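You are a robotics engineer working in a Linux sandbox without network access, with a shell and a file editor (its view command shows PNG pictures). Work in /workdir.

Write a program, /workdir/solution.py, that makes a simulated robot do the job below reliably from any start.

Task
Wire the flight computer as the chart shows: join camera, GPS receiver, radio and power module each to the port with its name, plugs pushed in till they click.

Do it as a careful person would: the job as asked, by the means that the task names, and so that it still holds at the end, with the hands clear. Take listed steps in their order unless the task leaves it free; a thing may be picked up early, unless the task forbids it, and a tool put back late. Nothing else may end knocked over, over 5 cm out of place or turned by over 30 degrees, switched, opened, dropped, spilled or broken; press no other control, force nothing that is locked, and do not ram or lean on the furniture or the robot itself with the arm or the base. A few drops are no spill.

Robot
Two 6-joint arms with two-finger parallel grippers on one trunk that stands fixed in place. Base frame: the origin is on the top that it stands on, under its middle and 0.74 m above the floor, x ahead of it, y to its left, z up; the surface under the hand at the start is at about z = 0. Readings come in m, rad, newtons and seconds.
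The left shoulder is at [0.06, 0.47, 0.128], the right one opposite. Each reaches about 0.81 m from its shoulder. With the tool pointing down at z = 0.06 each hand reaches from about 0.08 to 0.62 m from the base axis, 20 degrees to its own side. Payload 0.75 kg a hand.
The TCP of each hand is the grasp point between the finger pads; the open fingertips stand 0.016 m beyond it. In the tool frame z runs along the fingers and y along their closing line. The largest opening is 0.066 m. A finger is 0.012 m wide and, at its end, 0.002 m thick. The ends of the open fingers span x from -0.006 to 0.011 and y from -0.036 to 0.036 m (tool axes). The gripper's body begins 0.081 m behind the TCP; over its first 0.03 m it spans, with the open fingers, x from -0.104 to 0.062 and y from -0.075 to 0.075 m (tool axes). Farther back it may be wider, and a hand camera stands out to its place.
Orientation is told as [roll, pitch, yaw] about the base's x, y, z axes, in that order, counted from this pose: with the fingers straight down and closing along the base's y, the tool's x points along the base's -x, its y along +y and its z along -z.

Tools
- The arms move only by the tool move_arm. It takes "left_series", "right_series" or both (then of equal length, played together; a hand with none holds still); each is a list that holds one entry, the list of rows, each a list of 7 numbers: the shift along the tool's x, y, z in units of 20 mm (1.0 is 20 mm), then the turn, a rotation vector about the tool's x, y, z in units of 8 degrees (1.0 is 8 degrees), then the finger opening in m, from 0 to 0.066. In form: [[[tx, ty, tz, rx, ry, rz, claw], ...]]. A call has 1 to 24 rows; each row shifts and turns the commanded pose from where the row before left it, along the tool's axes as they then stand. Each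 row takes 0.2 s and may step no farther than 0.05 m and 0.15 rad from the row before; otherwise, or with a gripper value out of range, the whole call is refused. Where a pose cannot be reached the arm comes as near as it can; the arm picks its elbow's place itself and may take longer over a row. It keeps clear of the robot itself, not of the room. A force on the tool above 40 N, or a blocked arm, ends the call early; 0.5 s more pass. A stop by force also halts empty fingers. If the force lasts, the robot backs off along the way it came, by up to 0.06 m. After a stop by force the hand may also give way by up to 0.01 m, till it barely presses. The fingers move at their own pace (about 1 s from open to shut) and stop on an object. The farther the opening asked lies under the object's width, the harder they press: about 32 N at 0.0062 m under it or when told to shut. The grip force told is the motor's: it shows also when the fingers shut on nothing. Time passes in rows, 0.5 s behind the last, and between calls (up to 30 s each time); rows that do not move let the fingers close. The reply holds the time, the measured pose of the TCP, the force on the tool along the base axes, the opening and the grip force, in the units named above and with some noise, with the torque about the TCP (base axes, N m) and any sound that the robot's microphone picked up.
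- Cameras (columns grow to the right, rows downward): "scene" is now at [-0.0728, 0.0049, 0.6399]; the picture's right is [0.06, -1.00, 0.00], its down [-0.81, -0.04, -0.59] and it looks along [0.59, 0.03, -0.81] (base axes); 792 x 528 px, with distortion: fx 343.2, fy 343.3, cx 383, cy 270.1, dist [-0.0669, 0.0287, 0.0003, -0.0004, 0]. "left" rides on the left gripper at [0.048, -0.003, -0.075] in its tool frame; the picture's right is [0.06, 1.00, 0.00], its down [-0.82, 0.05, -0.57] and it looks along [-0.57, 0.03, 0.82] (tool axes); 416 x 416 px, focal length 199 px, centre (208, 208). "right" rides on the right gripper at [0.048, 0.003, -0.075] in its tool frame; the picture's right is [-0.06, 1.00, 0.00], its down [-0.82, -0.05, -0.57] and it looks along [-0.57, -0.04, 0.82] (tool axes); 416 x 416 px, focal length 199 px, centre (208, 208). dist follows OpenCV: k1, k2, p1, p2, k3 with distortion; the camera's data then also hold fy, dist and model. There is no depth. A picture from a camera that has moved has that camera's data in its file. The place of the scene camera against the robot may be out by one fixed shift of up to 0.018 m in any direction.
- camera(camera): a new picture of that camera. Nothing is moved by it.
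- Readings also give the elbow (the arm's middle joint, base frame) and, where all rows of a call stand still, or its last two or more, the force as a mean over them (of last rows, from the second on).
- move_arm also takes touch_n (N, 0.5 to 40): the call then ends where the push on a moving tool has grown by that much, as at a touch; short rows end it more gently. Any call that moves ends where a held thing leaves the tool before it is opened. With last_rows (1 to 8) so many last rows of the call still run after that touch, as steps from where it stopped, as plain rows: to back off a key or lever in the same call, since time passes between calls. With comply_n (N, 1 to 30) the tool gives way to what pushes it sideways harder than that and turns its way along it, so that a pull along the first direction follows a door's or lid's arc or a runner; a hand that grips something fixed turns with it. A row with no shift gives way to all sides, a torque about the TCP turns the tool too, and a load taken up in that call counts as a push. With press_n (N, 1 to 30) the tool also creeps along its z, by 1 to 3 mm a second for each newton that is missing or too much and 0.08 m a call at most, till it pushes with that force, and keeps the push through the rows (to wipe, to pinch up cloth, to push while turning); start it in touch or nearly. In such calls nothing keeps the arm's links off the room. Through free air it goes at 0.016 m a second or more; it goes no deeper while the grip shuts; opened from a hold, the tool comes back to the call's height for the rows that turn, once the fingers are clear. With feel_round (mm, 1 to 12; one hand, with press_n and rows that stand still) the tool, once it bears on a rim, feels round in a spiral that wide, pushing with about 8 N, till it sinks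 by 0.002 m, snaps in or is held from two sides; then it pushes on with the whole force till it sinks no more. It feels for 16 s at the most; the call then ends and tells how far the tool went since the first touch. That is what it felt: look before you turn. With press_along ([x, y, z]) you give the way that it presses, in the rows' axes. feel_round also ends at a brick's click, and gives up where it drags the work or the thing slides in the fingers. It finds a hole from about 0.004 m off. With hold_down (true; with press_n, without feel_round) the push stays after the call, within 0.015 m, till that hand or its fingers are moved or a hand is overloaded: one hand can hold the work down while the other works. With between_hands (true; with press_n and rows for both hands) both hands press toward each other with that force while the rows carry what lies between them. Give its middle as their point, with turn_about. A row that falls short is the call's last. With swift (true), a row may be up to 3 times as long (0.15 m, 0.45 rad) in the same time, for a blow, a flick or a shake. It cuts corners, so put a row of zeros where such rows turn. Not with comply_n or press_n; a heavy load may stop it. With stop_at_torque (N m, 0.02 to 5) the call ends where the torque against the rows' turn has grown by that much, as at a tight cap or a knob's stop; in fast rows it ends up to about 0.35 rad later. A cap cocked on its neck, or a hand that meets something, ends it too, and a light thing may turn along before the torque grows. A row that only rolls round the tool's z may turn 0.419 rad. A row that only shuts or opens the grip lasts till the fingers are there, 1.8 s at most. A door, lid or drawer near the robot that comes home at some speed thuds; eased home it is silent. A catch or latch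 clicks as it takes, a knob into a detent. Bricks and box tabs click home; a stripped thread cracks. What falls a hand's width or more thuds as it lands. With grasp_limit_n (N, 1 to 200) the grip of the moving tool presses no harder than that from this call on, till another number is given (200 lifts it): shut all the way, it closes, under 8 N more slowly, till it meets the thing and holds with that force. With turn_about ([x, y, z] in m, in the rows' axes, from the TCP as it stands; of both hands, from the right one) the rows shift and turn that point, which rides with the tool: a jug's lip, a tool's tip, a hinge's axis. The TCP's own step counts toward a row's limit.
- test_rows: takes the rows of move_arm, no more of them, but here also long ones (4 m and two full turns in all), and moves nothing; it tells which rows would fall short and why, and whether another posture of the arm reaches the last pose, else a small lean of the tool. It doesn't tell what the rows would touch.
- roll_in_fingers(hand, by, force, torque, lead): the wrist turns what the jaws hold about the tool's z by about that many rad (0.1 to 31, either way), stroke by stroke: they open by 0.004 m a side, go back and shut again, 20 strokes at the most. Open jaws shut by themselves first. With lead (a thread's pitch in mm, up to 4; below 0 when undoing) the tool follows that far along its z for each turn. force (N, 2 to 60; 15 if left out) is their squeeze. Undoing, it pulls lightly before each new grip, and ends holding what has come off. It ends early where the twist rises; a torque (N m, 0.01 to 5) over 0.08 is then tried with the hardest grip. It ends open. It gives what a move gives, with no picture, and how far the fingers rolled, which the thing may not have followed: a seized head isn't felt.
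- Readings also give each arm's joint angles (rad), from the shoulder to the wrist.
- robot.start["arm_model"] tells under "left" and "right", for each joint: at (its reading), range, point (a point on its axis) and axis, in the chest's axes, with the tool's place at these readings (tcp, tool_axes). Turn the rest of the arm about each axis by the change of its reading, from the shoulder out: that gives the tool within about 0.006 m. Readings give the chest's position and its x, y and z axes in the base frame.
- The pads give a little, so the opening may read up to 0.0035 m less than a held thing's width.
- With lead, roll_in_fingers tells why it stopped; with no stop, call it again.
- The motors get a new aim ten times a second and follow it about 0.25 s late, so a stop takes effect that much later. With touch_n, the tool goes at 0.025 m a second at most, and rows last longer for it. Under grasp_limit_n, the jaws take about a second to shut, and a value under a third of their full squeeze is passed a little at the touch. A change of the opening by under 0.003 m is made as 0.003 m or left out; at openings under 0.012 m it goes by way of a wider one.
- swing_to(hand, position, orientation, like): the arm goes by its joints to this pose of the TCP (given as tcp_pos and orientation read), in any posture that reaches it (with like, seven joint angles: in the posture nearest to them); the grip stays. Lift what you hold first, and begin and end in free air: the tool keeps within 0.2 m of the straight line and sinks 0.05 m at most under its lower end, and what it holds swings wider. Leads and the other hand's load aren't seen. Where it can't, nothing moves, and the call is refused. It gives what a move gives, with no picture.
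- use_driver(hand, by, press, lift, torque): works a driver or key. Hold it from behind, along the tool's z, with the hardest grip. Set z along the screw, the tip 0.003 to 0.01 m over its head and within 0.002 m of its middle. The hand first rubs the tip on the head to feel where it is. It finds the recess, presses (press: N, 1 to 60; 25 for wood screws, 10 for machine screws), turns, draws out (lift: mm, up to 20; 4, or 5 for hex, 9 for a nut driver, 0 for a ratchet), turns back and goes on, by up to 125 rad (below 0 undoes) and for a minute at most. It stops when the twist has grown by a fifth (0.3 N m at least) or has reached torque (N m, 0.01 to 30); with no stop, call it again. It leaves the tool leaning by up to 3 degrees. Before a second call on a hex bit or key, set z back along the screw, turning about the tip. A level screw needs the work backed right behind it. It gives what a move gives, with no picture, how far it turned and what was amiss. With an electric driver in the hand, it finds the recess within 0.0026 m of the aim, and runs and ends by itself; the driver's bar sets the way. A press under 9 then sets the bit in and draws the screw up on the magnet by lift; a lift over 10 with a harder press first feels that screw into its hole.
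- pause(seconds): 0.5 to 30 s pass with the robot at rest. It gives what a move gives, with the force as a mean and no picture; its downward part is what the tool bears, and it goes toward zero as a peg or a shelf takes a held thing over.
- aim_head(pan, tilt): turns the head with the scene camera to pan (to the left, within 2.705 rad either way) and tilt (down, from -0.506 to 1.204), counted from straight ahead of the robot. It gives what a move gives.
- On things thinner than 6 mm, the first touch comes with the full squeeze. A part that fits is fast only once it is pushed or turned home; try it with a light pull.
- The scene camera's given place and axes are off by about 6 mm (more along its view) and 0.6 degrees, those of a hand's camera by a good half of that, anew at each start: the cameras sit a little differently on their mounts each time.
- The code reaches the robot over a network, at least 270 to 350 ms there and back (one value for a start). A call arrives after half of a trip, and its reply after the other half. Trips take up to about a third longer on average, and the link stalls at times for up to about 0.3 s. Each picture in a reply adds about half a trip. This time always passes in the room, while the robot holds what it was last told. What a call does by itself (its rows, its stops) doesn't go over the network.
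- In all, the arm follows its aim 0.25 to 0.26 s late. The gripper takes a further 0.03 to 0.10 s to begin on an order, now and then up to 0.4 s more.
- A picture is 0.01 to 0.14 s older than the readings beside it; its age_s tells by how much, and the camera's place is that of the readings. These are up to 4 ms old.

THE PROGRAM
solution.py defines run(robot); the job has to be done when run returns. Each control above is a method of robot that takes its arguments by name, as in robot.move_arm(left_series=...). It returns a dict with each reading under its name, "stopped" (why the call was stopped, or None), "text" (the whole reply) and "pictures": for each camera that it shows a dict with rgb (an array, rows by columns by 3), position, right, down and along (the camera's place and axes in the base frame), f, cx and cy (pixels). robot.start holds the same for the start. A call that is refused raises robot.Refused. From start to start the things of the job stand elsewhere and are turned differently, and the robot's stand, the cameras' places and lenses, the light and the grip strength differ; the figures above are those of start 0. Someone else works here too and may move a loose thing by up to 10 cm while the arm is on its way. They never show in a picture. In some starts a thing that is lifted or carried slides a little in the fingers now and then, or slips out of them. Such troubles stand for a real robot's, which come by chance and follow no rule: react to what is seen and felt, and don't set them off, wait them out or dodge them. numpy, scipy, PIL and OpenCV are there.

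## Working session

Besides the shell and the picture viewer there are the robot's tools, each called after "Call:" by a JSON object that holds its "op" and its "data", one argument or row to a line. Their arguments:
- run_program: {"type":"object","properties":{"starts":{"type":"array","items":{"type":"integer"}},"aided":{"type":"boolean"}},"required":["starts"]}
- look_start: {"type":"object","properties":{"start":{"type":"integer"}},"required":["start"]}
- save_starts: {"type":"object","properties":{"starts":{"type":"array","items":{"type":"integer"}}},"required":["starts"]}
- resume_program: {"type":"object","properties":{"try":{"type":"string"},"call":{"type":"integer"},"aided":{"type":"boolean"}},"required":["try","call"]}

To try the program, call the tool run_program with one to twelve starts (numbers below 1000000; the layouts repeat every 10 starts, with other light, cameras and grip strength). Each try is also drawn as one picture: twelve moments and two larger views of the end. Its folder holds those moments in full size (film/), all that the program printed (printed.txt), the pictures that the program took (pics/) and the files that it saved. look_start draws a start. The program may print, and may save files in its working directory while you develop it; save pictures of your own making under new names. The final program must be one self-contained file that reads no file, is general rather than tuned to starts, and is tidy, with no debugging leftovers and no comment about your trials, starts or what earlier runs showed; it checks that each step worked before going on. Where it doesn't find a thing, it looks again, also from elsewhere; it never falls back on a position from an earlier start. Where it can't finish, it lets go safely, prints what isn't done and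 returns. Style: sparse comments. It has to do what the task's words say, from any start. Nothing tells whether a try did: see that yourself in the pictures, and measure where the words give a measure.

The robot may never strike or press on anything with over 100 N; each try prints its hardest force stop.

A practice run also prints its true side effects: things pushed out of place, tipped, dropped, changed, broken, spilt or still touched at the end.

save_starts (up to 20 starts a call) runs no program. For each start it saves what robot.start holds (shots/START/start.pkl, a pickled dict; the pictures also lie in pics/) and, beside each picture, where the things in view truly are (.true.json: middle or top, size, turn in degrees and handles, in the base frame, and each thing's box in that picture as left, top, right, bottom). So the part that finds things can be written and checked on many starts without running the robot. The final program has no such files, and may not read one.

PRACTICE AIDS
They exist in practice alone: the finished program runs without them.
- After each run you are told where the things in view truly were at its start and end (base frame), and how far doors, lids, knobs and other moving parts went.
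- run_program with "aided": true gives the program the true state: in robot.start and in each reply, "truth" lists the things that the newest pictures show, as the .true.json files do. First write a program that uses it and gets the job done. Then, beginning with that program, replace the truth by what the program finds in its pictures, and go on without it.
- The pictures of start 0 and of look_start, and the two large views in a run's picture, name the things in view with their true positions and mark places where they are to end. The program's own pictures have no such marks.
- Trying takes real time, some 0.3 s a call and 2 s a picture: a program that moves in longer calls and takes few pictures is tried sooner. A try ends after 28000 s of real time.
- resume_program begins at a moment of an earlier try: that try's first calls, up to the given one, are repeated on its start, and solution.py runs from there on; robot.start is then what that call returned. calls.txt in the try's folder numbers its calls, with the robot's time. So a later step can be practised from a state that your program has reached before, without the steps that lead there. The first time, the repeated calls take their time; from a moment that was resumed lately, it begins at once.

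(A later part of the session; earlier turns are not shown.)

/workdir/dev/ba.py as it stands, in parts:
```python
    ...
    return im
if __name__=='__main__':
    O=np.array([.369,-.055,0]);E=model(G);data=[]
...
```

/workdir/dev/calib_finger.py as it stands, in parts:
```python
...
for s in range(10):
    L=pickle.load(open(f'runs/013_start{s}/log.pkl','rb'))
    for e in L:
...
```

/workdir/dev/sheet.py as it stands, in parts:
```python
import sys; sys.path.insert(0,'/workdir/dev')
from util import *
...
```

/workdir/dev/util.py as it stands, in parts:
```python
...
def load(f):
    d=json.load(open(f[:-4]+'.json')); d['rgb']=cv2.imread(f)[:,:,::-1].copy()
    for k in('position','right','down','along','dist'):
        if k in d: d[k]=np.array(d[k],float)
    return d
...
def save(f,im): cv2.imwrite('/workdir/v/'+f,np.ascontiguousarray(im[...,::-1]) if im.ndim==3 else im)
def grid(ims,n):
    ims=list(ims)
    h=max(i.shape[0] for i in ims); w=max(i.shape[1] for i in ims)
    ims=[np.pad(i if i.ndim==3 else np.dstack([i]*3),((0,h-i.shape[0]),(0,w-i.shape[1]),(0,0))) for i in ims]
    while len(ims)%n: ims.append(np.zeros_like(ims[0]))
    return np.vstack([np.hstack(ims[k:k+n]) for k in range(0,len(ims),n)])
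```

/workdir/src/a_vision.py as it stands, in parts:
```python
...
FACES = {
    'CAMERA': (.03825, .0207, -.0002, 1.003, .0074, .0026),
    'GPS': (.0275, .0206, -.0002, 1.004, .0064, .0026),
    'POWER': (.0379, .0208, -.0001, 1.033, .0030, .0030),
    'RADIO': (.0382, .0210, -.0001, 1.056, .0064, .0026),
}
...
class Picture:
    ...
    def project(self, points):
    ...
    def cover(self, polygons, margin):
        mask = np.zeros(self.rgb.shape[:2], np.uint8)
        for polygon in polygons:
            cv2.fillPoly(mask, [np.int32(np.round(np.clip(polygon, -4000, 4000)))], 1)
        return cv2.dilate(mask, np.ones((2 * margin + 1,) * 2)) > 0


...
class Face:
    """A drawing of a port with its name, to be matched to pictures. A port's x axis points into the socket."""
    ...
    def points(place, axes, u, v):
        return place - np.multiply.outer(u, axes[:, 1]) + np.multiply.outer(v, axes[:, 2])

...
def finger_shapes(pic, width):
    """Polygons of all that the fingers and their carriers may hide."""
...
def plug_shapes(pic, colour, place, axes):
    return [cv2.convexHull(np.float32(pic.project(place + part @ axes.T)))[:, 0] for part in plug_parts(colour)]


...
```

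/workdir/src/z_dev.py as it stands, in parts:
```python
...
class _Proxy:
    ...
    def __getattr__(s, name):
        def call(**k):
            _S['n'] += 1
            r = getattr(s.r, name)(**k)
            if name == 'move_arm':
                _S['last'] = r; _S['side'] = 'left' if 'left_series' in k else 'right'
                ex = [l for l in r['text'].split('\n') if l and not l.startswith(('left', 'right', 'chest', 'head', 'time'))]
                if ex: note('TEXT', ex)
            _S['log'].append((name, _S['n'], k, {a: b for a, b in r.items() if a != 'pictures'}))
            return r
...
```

Call:
{"op": "run_program", "data": {
  "starts": [0],
  "aided": true
}}

```text
start 0: the program ran to its end; ended at 992 s after 806 calls; force stops 1, the hardest at 51 N; side effects: rig lead2 a is still touched; picture: runs/014_start0/film.png
truly, at the start (base frame, m): black lead middle [0.191, 0.035, 0.003]; black plug middle [0.315, 0.079, 0.006], turned -101.0 degrees; black plug middle [0.291, -0.049, 0.006], turned -101.0 degrees; white lead middle [0.156, 0.192, 0.003]; white plug middle [0.286, 0.189, 0.006], turned -121.0 degrees; white plug middle [0.218, 0.078, 0.006], turned -121.0 degrees; white lead middle [0.148, -0.039, 0.004]; white plug middle [0.267, 0.017, 0.006], turned -95.0 degrees; white plug middle [0.255, -0.113, 0.006], turned -95.0 degrees; red lead middle [0.132, -0.22, 0.003]; red plug middle [0.249, -0.161, 0.006], turned -93.0 degrees; red plug middle [0.243, -0.291, 0.006], turned -93.0 degrees; wiring chart middle [0.587, -0.077, 0.133], turned -88.0 degrees; parts bin middle [0.47, 0.36, 0.03], turned -90.0 degrees; parts bin middle [0.47, -0.46, 0.03], turned -90.0 degrees
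truly, at the end (base frame, m): black lead middle [0.191, 0.036, 0.003]; black plug middle [0.315, 0.079, 0.006], turned -101.0 degrees; black plug middle [0.292, -0.044, 0.006], turned -99.0 degrees; white lead middle [0.231, 0.011, 0.011]; white plug middle [0.343, 0.12, 0.03], turned -89.0 degrees; white plug middle [0.325, -0.086, 0.007], turned -113.0 degrees; white lead middle [0.14, -0.241, 0.016]; white plug middle [0.248, -0.197, 0.056], turned -91.0 degrees; white plug middle [0.247, -0.247, 0.007], turned -59.0 degrees; red lead middle [0.159, -0.156, 0.004]; red plug middle [0.276, -0.069, 0.01], turned -90.0 degrees; red plug middle [0.247, -0.295, 0.006], turned -128.0 degrees; parts bin middle [0.47, 0.36, 0.03], turned -90.0 degrees; parts bin middle [0.47, 0.51, 0.03], turned -90.0 degrees; parts bin middle [0.47, -0.46, 0.03], turned -90.0 degrees; wiring chart middle [0.587, -0.077, 0.133], turned -88.0 degrees
the red plug was not gripped by its sides
the white plug did not click into the RADIO port of the computer
the RADIO port cannot be seen
the red plug did not click into the POWER port of the computer
the white plug did not click into the RADIO port of the radio
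the right arm was stopped: stopped in row 1 (right hand): the arm was blocked; the commanded pose is now the measured one
the white plug was not gripped by its sides
the right arm fell short
the right arm fell short
Not done: the CAMERA port of the camera.
Not done: the CAMERA port of the computer.
Not done: the RADIO port of the radio.
Not done: the RADIO port of the computer.
Not done: the POWER port of the power module.
Not done: the POWER port of the computer.
```

```bash
cd /workdir; head -120 $(ls -d runs/* | tail -1)/trace.txt | cut -c1-200
```

```text
3 mount right 0.968 [4.8 -2.0 -6.7]
7 mount left 0.968 [0.7 -0.4 -0.8]
12 locate left ('computer', 'GPS') 0.896 0.929 [-22.5 2.8 0.9] [0.5 -0.6 -0.2]
15 locate right ('computer', 'RADIO') 0.842 0.965 [-18.7 5.4 -0.1] [-1.0 -0.1 1.7]
16 row [362.5 -50.6 0.0] [-20.6 4.1 0.0]
18 loose {'black': [1.01, 0.94], 'white': [1.22, 1.22, 1.21, 1.07], 'red': [1.08, 1.04]}
18 trace [50.0 48.5 1.1 1.2 50.0 50.0]
18 connect red [240.0 -288.5 7.0] -6 ('power module', 'POWER') right 0 0.35 True
20 locate right ('power module', 'POWER') 0.897 0.936 [3.4 4.6 -2.8] [-1.3 0.3 2.2]
22 spot 1.2 [7.0 -4.0 0.0] 6 0.988 [-2.1 -0.7 3.0] [1.6 0.3 -1.4]
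25 spot 1.17 [0.0 1.0 0.0] 1.38 0.944 [-1.7 -0.5 0.9] [1.1 1.3 -1.4]
27 down [0.7 -0.2 2.4]
28 touch [0.3 0.4 -0.0]
29 TEXT ['stops so far: 1, the hardest at 51 N', 'stopped in row 1 (right hand): the force on the tool passed its limit at 51 N (the readings are from after the stop); the commanded pose is now the me
29 grip 0.0209 [-8.9 0.0 16.0]
29 PRINT the red plug was not gripped by its sides
30 TEXT ['stops so far: 1, the hardest at 51 N']
31 TEXT ['stops so far: 1, the hardest at 51 N']
32 TEXT ['stops so far: 1, the hardest at 51 N']
34 loose {'black': [1.02, 0.95], 'white': [1.22, 1.21, 1.21, 1.06], 'red': [1.14, 1.04]}
34 trace [50.0 47.0 1.0 1.2 50.0 50.0]
34 connect white [286.5 190.0 7.0] -30 ('GPS receiver', 'GPS') left 0 0.35 True
35 TEXT ['stops so far: 1, the hardest at 51 N']
36 locate left ('GPS receiver', 'GPS') 0.841 0.931 [-2.9 -5.2 -0.0] [0.6 -0.2 -0.1]
37 TEXT ['stops so far: 1, the hardest at 51 N']
38 spot 1.18 [1.0 0.0 0.0] -6 1 [-0.8 1.9 1.2] [-0.4 0.8 2.9]
39 TEXT ['stops so far: 1, the hardest at 51 N']
40 TEXT ['stops so far: 1, the hardest at 51 N']
41 spot 1.15 [1.0 -2.0 0.0] -2.88 1 [-1.2 2.5 -0.6] [0.8 0.9 3.0]
42 TEXT ['stops so far: 1, the hardest at 51 N']
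43 TEXT ['stops so far: 1, the hardest at 51 N']
43 down [0.1 1.3 1.4]
44 TEXT ['stops so far: 1, the hardest at 51 N']
44 touch [0.2 0.2 -0.1]
45 TEXT ['stops so far: 1, the hardest at 51 N']
45 grip 0.0169 [-8.4 -0.0 16.2]
46 TEXT ['stops so far: 1, the hardest at 51 N']
47 TEXT ['stops so far: 1, the hardest at 51 N']
48 TEXT ['stops so far: 1, the hardest at 51 N']
49 held 1 [0.3 0.0 0.0] [-0.0 1.7 -0.2]
49 sight 0.942 [-0.2 -0.2 0.7] [0.2 -0.2 0.3]
50 TEXT ['stops so far: 1, the hardest at 51 N']
51 TEXT ['stops so far: 1, the hardest at 51 N']
52 TEXT ['stops so far: 1, the hardest at 51 N']
53 TEXT ['stops so far: 1, the hardest at 51 N']
54 TEXT ['stops so far: 1, the hardest at 51 N']
55 held 1 [-0.1 -0.1 0.1] [-0.0 0.2 -0.1]
55 sight 0.926 [-1.2 0.5 -0.2] [-0.1 0.2 -0.2]
55 at 0.014 [-13.1 -0.3 -0.5]
56 TEXT ['stops so far: 1, the hardest at 51 N']
57 TEXT ['stops so far: 1, the hardest at 51 N']
58 TEXT ['stops so far: 1, the hardest at 51 N']
59 TEXT ['stops so far: 1, the hardest at 51 N']
60 held 1 [-0.2 -0.1 0.1] [-0.0 0.2 -0.0]
60 sight 0.903 [-0.1 0.2 -0.2] [-0.1 0.0 -0.1]
60 at 0.005 [-4.5 -0.3 -0.2]
61 TEXT ['stops so far: 1, the hardest at 51 N']
62 TEXT ['stops so far: 1, the hardest at 51 N']
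63 TEXT ['stops so far: 1, the hardest at 51 N']
64 TEXT ['stops so far: 1, the hardest at 51 N']
65 TEXT ['stops so far: 1, the hardest at 51 N']
66 TEXT ['stops so far: 1, the hardest at 51 N']
67 TEXT ['stops so far: 1, the hardest at 51 N']
68 TEXT ['stops so far: 1, the hardest at 51 N']
69 TEXT ['stops so far: 1, the hardest at 51 N']
70 TEXT ['stops so far: 1, the hardest at 51 N']
71 held 1 [-0.2 -0.1 0.1] [-0.1 0.1 0.1]
71 sight 0.893 [-0.1 -0.0 -0.0] [0.1 0.1 -0.1]
71 at 0.0015 [-1.9 0.2 -0.5]
72 TEXT ['stops so far: 1, the hardest at 51 N']
73 TEXT ['stops so far: 1, the hardest at 51 N']
74 TEXT ['stops so far: 1, the hardest at 51 N']
74 push 3 [-0.6 -1.0 0.3] False None [-4.8 -0.0 0.4] w16.8
75 TEXT ['stops so far: 1, the hardest at 51 N']
75 push 6 [1.0 0.2 0.4] False None [-7.8 1.2 -2.0] w16.8
77 TEXT ['stops so far: 1, the hardest at 51 N']
77 push 9 [2.4 0.2 0.5] False None [-12.0 4.8 -4.4] w16.8
78 TEXT ['stops so far: 1, the hardest at 51 N']
78 push 12 [2.9 0.2 0.5] False None [-14.5 4.4 -4.6] w16.8
79 TEXT ['stops so far: 1, the hardest at 51 N']
79 push 15 [3.4 0.3 0.4] False None [-16.4 3.0 -4.8] w16.8
81 TEXT ['heard: snap', 'stops so far: 1, the hardest at 51 N']
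81 push 18 [7.6 0.3 0.6] True None [-15.3 -0.6 -9.3] w16.8
82 TEXT ['stops so far: 1, the hardest at 51 N']
83 sight 0.906 [-0.2 0.3 -0.1] [-0.1 0.1 0.1]
83 pushed [7.9 0.2 0.7]
84 TEXT ['stops so far: 1, the hardest at 51 N']
86 TEXT ['stops so far: 1, the hardest at 51 N']
87 TEXT ['stops so far: 1, the hardest at 51 N']
89 loose {'black': [1.01], 'white': [1.22, 1.22, 1.21], 'red': [1.13, 1.04]}
89 trace [50.0 30.3 1.6 1.3 50.0 50.0]
89 connect white [219.0 74.5 7.0] -18 ('computer', 'GPS') left 0 0.35 True
90 TEXT ['stops so far: 1, the hardest at 51 N']
91 spot 1.2 [2.0 1.0 0.0] 0 0.961 [-2.5 0.6 2.0] [0.4 0.8 0.2]
92 TEXT ['stops so far: 1, the hardest at 51 N']
93 TEXT ['stops so far: 1, the hardest at 51 N']
94 TEXT ['stops so far: 1, the hardest at 51 N']
95 spot 1.19 [2.0 -1.0 0.0] -0.243 0.991 [-2.6 0.7 -1.2] [0.4 1.3 0.1]
96 TEXT ['stops so far: 1, the hardest at 51 N']
97 TEXT ['stops so far: 1, the hardest at 51 N']
97 down [0.5 -0.9 2.8]
98 TEXT ['stops so far: 1, the hardest at 51 N']
98 touch [0.3 0.1 -0.9]
99 TEXT ['stops so far: 1, the hardest at 51 N']
99 grip 0.0169 [-8.4 -0.0 16.2]
100 TEXT ['stops so far: 1, the hardest at 51 N']
101 TEXT ['stops so far: 1, the hardest at 51 N']
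102 TEXT ['stops so far: 1, the hardest at 51 N']
103 held 0.96 [0.4 -0.1 0.0] [-0.0 2.7 0.4]
103 sight 0.933 [0.1 -0.9 0.6] [-0.1 -0.3 -0.1]
104 TEXT ['stops so far: 1, the hardest at 51 N']
105 TEXT ['stops so far: 1, the hardest at 51 N']
106 TEXT ['stops so far: 1, the hardest at 51 N']
107 held 1 [-0.1 0.1 0.0] [-0.0 0.4 0.1]
107 sight 0.92 [-1.3 0.7 -0.1] [0.2 0.1 0.0]
107 at 0.014 [-12.8 -0.4 -0.8]
108 TEXT ['stops so far: 1, the hardest at 51 N']
109 TEXT ['stops so far: 1, the hardest at 51 N']
110 TEXT ['stops so far: 1, the hardest at 51 N']
111 TEXT ['stops so far: 1, the hardest at 51 N']
```

```bash
cd /workdir; sed -i "s/not l.startswith(('left', 'right', 'chest', 'head', 'time'))/not l.startswith(('left', 'right', 'chest', 'head', 'time', 'stops so'))/" src/z_dev.py; grep -v "TEXT \['stops so far[^']*'\]$" runs/014_start0/trace.txt | awk '$1>111' | grep -Ev " (held|sight|loose|trace) " | cut -c1-170 | head -150
```

```text
118 at 0.005 [-4.7 -0.8 2.1]
122 at 0.005 [-5.1 0.1 -0.0]
129 at 0.0015 [-1.8 -0.3 0.1]
132 push 3 [0.1 0.0 0.3] False None [-4.2 0.9 0.0] w16.8
133 push 6 [0.8 0.2 0.3] False None [-8.8 5.1 -1.8] w16.8
135 push 9 [1.1 0.1 0.3] False None [-10.8 4.8 -1.9] w16.8
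136 push 12 [1.3 -0.0 0.6] False None [-13.7 3.9 -3.1] w16.8
137 push 15 [3.7 -0.0 0.1] False None [-14.6 -1.0 -0.8] w16.8
139 TEXT ['heard: snap', 'stops so far: 1, the hardest at 51 N']
139 push 18 [7.5 0.0 0.6] True None [-17.4 -0.1 -3.6] w16.8
141 pushed [7.2 0.1 0.8]
147 connect white [268.5 16.0 7.0] -6 ('computer', 'RADIO') right 0 0.35 True
149 spot 1.1 [0.0 -1.0 0.0] 12 0.851 [-1.1 -2.3 5.5] [2.3 0.8 -9.7]
153 spot 1.07 [-2.0 1.0 0.0] 9.64 0.833 [1.4 -2.9 -1.0] [-0.4 1.5 -9.6]
156 down [0.7 0.9 0.4]
157 touch [0.7 0.7 -1.3]
158 grip 0.0168 [-8.6 0.0 16.4]
160 TEXT ['heard: pop', 'stops so far: 1, the hardest at 51 N']
166 at 0.014 [-13.4 1.0 -0.6]
177 at 0.005 [-5.7 0.8 0.4]
180 at 0.005 [-5.6 -0.1 0.1]
191 at 0.0015 [-3.7 1.5 0.3]
202 at 0.0015 [-3.7 1.3 0.4]
213 at 0.0015 [-1.5 0.8 0.2]
216 push 3 [-1.3 0.8 0.2] False None [-18.8 4.8 8.2] w16.8
217 push 6 [-1.4 0.9 -0.0] False None [-22.4 4.7 8.8] w16.8
219 TEXT ['stops so far: 2, the hardest at 51 N', 'stopped in row 3 (right hand): the arm was blocked; the commanded pose is now the measured one']
219 push 9 [-1.5 0.7 0.4] False stopped in row 3 (right hand): the arm was blocked; the commanded pose is now the measured one [-24.8 2.4 6.3] w16.8
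220 pushed [-2.0 0.8 0.0]
227 at 0.014 [-12.1 1.7 0.7]
230 at 0.014 [-13.6 0.2 0.2]
234 at 0.005 [-5.7 -0.1 0.7]
245 at 0.0015 [-3.3 1.9 -0.8]
247 at 0.0015 [-1.8 0.4 0.0]
250 push 3 [-1.3 0.5 -0.1] False None [-11.2 1.7 10.8] w16.9
251 push 6 [-1.3 0.5 -0.2] False None [-13.7 2.1 9.1] w16.9
253 push 9 [-1.2 0.5 -0.2] False None [-16.7 1.2 6.5] w16.9
254 push 12 [-1.2 0.6 -0.3] False None [-19.7 1.7 7.8] w16.9
255 push 15 [-1.0 0.5 -0.2] False None [-23.8 1.5 7.1] w16.9
257 TEXT ['stops so far: 3, the hardest at 51 N', 'stopped in row 3 (right hand): the arm was blocked; the commanded pose is now the measured one']
257 push 18 [-1.3 0.5 0.2] False stopped in row 3 (right hand): the arm was blocked; the commanded pose is now the measured one [-25.2 2.5 6.6] w16.9
258 pushed [-1.4 0.5 -0.1]
259 PRINT the white plug did not click into the RADIO port of the computer
268 connect white [250.5 -119.0 7.0] 18 ('radio', 'RADIO') right 0 0.35 True
270 locate right ('radio', 'RADIO') 0.905 0.962 [3.9 5.6 -1.5] [-0.8 -0.9 2.1]
272 spot 1.01 [12.0 1.0 0.0] 6 0.731 [-4.6 -2.6 6.8] [0.8 0.6 -1.8]
275 spot 0.948 [4.0 3.0 0.0] 7.84 0.566 [-2.4 -3.6 1.5] [0.3 -0.4 -7.0]
277 down [-0.6 0.9 2.2]
278 touch [-1.6 -0.2 -3.2]
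279 grip 0.0181 [-10.5 0.0 17.0]
283 PRINT the RADIO port cannot be seen
292 connect red [247.5 -158.0 7.0] 0 ('computer', 'POWER') right 0 0.35 True
294 locate right ('computer', 'POWER') 0.797 0.956 [1.5 1.0 1.1] [-0.9 -0.4 1.6]
296 spot 1.18 [6.0 -5.0 0.0] 0 0.971 [-2.6 0.1 1.6] [1.3 0.4 -1.0]
299 spot 1.18 [0.0 1.0 0.0] 1.04 0.943 [-1.1 -0.1 0.5] [0.8 1.3 -1.0]
302 down [-0.4 -0.4 0.6]
303 touch [0.1 1.9 -0.2]
304 grip 0.0108 [-8.8 -0.0 15.9]
312 at 0.014 [-13.9 0.4 -0.5]
323 at 0.005 [-6.0 -0.3 -0.3]
334 at 0.0015 [-2.1 0.8 0.1]
345 at 0.0015 [-1.7 0.3 0.8]
356 at 0.0015 [-1.9 0.6 -0.0]
359 push 3 [-1.9 0.5 -0.3] False None [-5.4 3.6 6.1] w10.8
360 push 6 [-1.0 0.2 -0.3] False None [-8.4 4.2 5.2] w10.8
362 push 9 [-0.5 0.3 -0.2] False None [-10.7 4.1 5.2] w10.8
363 push 12 [0.4 0.5 -0.1] False None [-12.9 4.1 2.1] w10.8
364 push 15 [0.9 0.6 -0.3] False None [-16.9 4.8 5.0] w10.8
366 TEXT ['stops so far: 4, the hardest at 51 N', 'stopped in row 3 (right hand): the arm was blocked; the commanded pose is now the measured one']
366 push 18 [1.3 0.3 0.6] False stopped in row 3 (right hand): the arm was blocked; the commanded pose is now the measured one [-21.4 -0.8 2.0] w10.8
367 pushed [1.3 0.7 0.7]
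374 at 0.014 [-13.6 0.9 1.1]
378 at 0.005 [-5.8 0.1 1.0]
385 at 0.005 [-4.7 0.1 0.2]
396 at 0.0015 [-2.9 0.9 0.0]
407 at 0.0015 [-0.2 0.4 0.5]
418 at 0.0015 [-1.6 0.2 0.4]
421 push 3 [-0.6 0.6 -0.3] False None [-7.0 2.5 5.0] w10.8
422 push 6 [-0.3 0.5 -0.3] False None [-10.7 -0.9 2.6] w10.8
424 push 9 [0.2 0.6 -0.1] False None [-12.6 2.0 4.0] w10.8
425 push 12 [0.5 0.5 -0.0] False None [-15.5 1.0 0.8] w10.8
426 push 15 [0.7 0.7 -0.2] False None [-19.5 -0.4 1.4] w10.8
428 TEXT ['stops so far: 5, the hardest at 51 N', 'stopped in row 3 (right hand): the arm was blocked; the commanded pose is now the measured one']
428 push 18 [1.0 0.1 0.6] False stopped in row 3 (right hand): the arm was blocked; the commanded pose is now the measured one [-21.7 0.4 0.7] w10.8
429 pushed [1.4 0.2 0.5]
430 PRINT the red plug did not click into the POWER port of the computer
439 connect white [247.5 -251.0 7.0] -78 ('radio', 'RADIO') right 0 0.35 True
441 spot 1.18 [3.0 -4.0 0.0] 6 0.922 [0.4 4.4 2.0] [1.7 -0.6 3.6]
444 spot 1.12 [0.0 -1.0 0.0] 2.41 0.862 [-0.3 1.9 0.5] [1.9 0.9 -2.2]
446 down [-0.0 0.4 1.2]
447 touch [-0.6 -0.1 -2.8]
448 grip 0.0168 [-9.4 0.0 16.6]
456 at 0.014 [-14.5 -0.9 -1.5]
459 at 0.014 [-14.6 0.5 0.1]
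465 at 0.005 [-5.1 -0.3 0.2]
476 at 0.0015 [-4.2 1.8 0.0]
487 at 0.0015 [-3.2 1.4 -0.4]
498 at 0.0015 [3.6 -0.6 2.6]
501 push 3 [3.4 -0.5 2.5] False None [8.5 14.1 -1.6] w16.9
502 push 6 [3.4 -0.6 2.5] False None [6.7 15.5 -1.7] w16.9
504 push 9 [3.3 -0.5 2.4] False None [3.2 14.1 -1.9] w16.9
505 push 12 [3.3 -0.4 2.4] False None [0.9 15.4 -3.3] w16.9
506 push 15 [3.3 -0.4 2.3] False None [-0.7 14.7 -3.3] w16.9
508 push 18 [3.3 -0.4 2.4] False None [-5.1 14.2 -4.9] w16.9
509 push 21 [3.4 -0.4 2.4] False None [-6.6 14.2 -6.5] w16.9
510 push 24 [3.4 -0.4 2.4] False None [-10.6 13.2 -6.6] w16.9
511 push 27 [3.5 -0.4 2.4] False None [-11.2 15.3 -7.8] w16.9
512 push 30 [4.0 -0.4 2.6] False None [-15.0 14.1 -9.0] w16.9
514 pushed [3.5 -0.6 3.0]
523 at 0.014 [-13.8 1.3 0.4]
527 at 0.005 [-5.4 -0.1 -0.1]
538 at 0.0015 [-1.9 0.7 0.5]
549 at 0.0015 [-1.1 0.6 0.7]
560 at 0.0015 [-0.8 -0.2 0.6]
563 push 3 [-0.8 -0.1 0.4] False None [-7.4 5.0 4.4] w16.8
564 push 6 [-0.7 -0.1 0.5] False None [-9.9 5.5 3.2] w16.8
566 push 9 [-0.6 0.1 0.5] False None [-11.8 6.7 0.3] w16.8
567 push 12 [-0.4 0.1 0.4] False None [-16.2 5.0 1.7] w16.8
568 push 15 [-0.2 0.2 0.4] False None [-17.1 6.0 0.1] w16.8
570 push 18 [0.1 0.2 0.3] False None [-20.3 5.0 -1.1] w16.8
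571 push 21 [0.5 0.2 0.3] False None [-22.0 6.5 -0.2] w16.8
572 push 24 [0.8 0.3 0.2] False None [-25.7 6.1 -2.3] w16.8
573 push 27 [1.2 0.4 0.4] False None [-26.6 5.9 -4.0] w16.8
574 TEXT ['stops so far: 6, the hardest at 51 N', 'stopped in row 3 (right hand): the arm was blocked; the commanded pose is now the measured one']
574 push 30 [2.8 -0.2 1.6] False stopped in row 3 (right hand): the arm was blocked; the commanded pose is now the measured one [-27.3 6.6 -7.5] w16.9
575 pushed [2.9 0.1 1.5]
576 PRINT the white plug did not click into the RADIO port of the radio
585 connect white [273.0 -222.5 7.0] -18 ('radio', 'RADIO') right 0 0.35 True
587 spot 1.02 [-4.0 1.0 0.0] 6 0.94 [-3.5 0.3 6.5] [-1.1 1.5 -2.8]
590 spot 1.03 [3.0 0.0 0.0] 2.82 0.928 [-3.4 0.5 -0.0] [-1.4 1.7 -2.8]
592 down [-0.8 0.4 2.5]
593 touch [-0.6 0.9 -1.1]
594 grip 0.0169 [-7.4 0.0 15.9]
602 at 0.014 [-13.7 1.1 -0.6]
607 at 0.005 [-6.1 -0.3 0.7]
618 at 0.005 [-5.5 0.4 0.3]
629 at 0.0015 [-3.7 1.6 -0.6]
640 at 0.0015 [-3.7 2.1 -0.3]
648 TEXT ['stops so far: 7, the hardest at 51 N', 'stopped in row 1 (right hand): the arm was blocked; the commanded pose is now the measured one']
648 PRINT the right arm was stopped: stopped in row 1 (right hand): the arm was blocked; the commanded pose is now the measured one
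657 connect white [252.0 -228.5 7.0] -162 ('radio', 'RADIO') right 0 0.2 True
660 spot 1.02 [19.0 4.0 0.0] -162 0.423 [1.5 1.3 -4.3] [1.4 0.8 -1.7]
663 spot 0.974 [3.0 2.0 0.0] 174 0.474 [-2.1 -1.5 -6.4] [-1.1 0.1 4.5]
666 down [0.4 0.8 2.1]
667 touch [-1.0 -0.6 -4.9]
668 grip 0.0099 [-10.8 -0.0 14.0]
668 PRINT the white plug was not gripped by its sides
674 connect white [291.0 -204.5 7.0] -12 ('radio', 'RADIO') right 0 0.35 True
676 spot 1.14 [-3.0 -2.0 0.0] 0 0.927 [3.7 0.2 -6.5] [-0.3 -0.3 2.0]
679 spot 1.1 [-2.0 1.0 0.0] -1.97 0.944 [2.8 0.7 -3.7] [-0.6 1.0 2.0]
```

View /workdir/runs/014_start0/film.png

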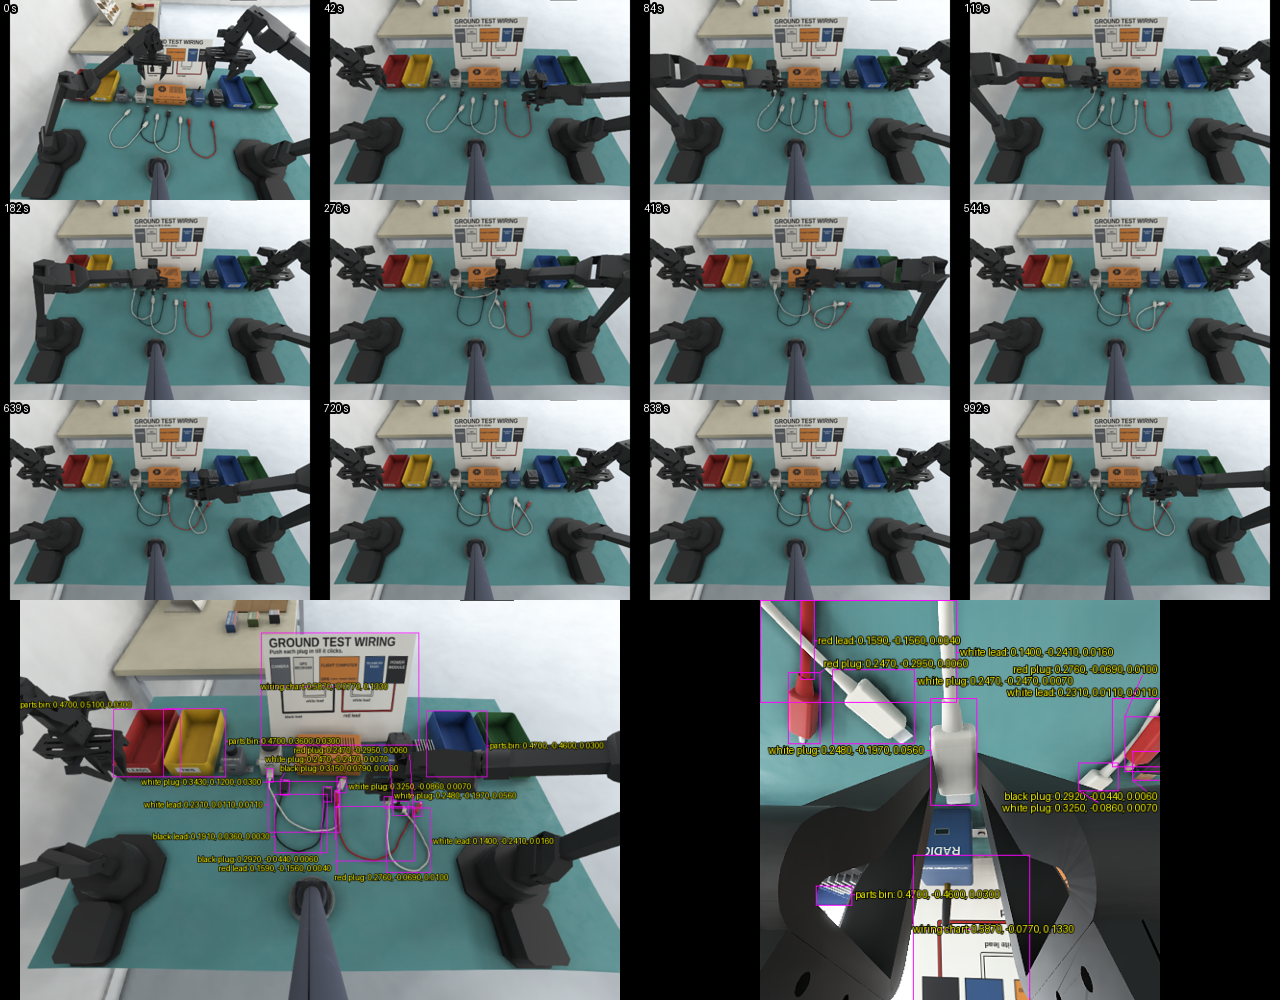

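```bash
cd /workdir; ls runs/014_start0/pics/*.png | xargs -n1 basename | tr '\n' ' ' | cut -c1-900; cat > dev/show.py <<'E'
import sys; sys.path[:0]=['/workdir/dev','/workdir/src']
from util import load,save,grid,glob,pickle
from a_vision import *
def looks(d):
    L=pickle.load(open(d+'/log.pkl','rb'));out={}
    for e in L:
        if e[0]=='look': out[e[1]]=e[2]
    return L,out
def getpic(d,n,m):
    pic=Picture(load('%s/pics/%03d_%s.png'%(d,n,m['side'])));pic.place,pic.axes,pic.tool=m['place'],m['axes'],m['tool']
    pic.hidden=pic.cover(finger_shapes(pic,m['width']),2);return pic
if __name__=='__main__':
    d=sys.argv[1];L,M=looks(d);ims=[];x,y,w,h,k=map(float,(sys.argv[4] if len(sys.argv)>4 else '148,120,120,170,3').split(','))
    over=len(sys.argv)<6
    for n in map(int,sys.argv[3].split(',')):
        n=min(M,key=lambda a:abs(a-n));m=M[n];pic=getpic(d,n,m)
        im=cv2.warpAffine(np.uint8(pic.rgb),np.float32([[-k,0,k*(415-x)],[0,-k,k*(415-y)]]),(int(w*k),int(h*k)),flags=cv2.INTER_CUBIC)
        f=lambda p:np.int32(np.round((415-np.array(p)-(x,y))*k*8))
        if m['held'] is not None and over:
            P,R=pic.tool[0]+pic.tool[1]@m['held'][0],pic.tool[1]@m['held'][1]
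            for s in plug_shapes(pic,m['colour'],P,R)[:3]: cv2.polylines(im,[f(s)],True,(255,255,0),1,cv2.LINE_AA,3)
            for p,(Q,S) in m['sites'].items():
                a,b=FACES[p[1]][4:];cv2.polylines(im,[f(pic.project(Face.points(Q,S,np.array([-a,a,a,-a]),np.array([-b,-b,b,b]))))],True,(0,255,0),1,cv2.LINE_AA,3)
        cv2.putText(im,str(n),(5,15),0,.5,(255,0,255),1);ims.append(im)
    save('a.png',grid(ims,int(sys.argv[2])))
E
python3 dev/show.py runs/014_start0 3 149,153,162 0,60,416,356,1 n; cp v/a.png v/b.png; python3 dev/show.py runs/014_start0 4 49,71,83,162,180,220,312,367 153,130,110,150,3
```

```text
000_left.png 000_right.png 000_scene.png 003_right.png 008_left.png 012_scene.png 014_left.png 018_right.png 022_scene.png 025_right.png 027_right.png 031_right.png 042_scene.png 045_left.png 047_left.png 051_left.png 061_left.png 068_left.png 074_left.png 087_left.png 093_left.png 098_left.png 101_left.png 103_left.png 108_scene.png 110_left.png 115_left.png 125_left.png 129_left.png 142_left.png 146_left.png 154_left.png 159_left.png 164_left.png 167_left.png 169_left.png 174_scene.png 176_right.png 180_right.png 190_right.png 195_right.png 207_right.png 210_right.png 222_right.png 234_right.png 245_right.png 251_right.png 253_right.png 256_right.png 260_right.png 264_right.png 268_right.png 280_right.png 282_right.png 287_right.png 291_right.png 293_right.png 304_scene.png 306_right.png 308_right.png 311_right.png 320_right.png 329_scene.png 331_right.png 333_right.png 336_right.png 3Traceback (most recent call last):
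  File "/workdir/dev/show.py", line 16, in <module>
    n=min(M,key=lambda a:abs(a-n));m=M[n];pic=getpic(d,n,m)
                                              ~~~~~~^^^^^^^
  File "/workdir/dev/show.py", line 10, in getpic
    pic=Picture(load('%s/pics/%03d_%s.png'%(d,n,m['side'])));pic.place,pic.axes,pic.tool=m['place'],m['axes'],m['tool']
                ~~~~^^^^^^^^^^^^^^^^^^^^^^^^^^^^^^^^^^^^^^^
  File "/workdir/dev/util.py", line 4, in load
    d=json.load(open(f[:-4]+'.json')); d['rgb']=cv2.imread(f)[:,:,::-1].copy()
                ~~~~^^^^^^^^^^^^^^^^
FileNotFoundError: [Errno 2] No such file or directory: 'runs/014_start0/pics/149_right.json'
Traceback (most recent call last):
  File "/workdir/dev/show.py", line 16, in <module>
    n=min(M,key=lambda a:abs(a-n));m=M[n];pic=getpic(d,n,m)
                                              ~~~~~~^^^^^^^
  File "/workdir/dev/show.py", line 10, in getpic
    pic=Picture(load('%s/pics/%03d_%s.png'%(d,n,m['side'])));pic.place,pic.axes,pic.tool=m['place'],m['axes'],m['tool']
                ~~~~^^^^^^^^^^^^^^^^^^^^^^^^^^^^^^^^^^^^^^^
  File "/workdir/dev/util.py", line 4, in load
    d=json.load(open(f[:-4]+'.json')); d['rgb']=cv2.imread(f)[:,:,::-1].copy()
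                ~~~~^^^^^^^^^^^^^^^^
FileNotFoundError: [Errno 2] No such file or directory: 'runs/014_start0/pics/049_left.json'
```

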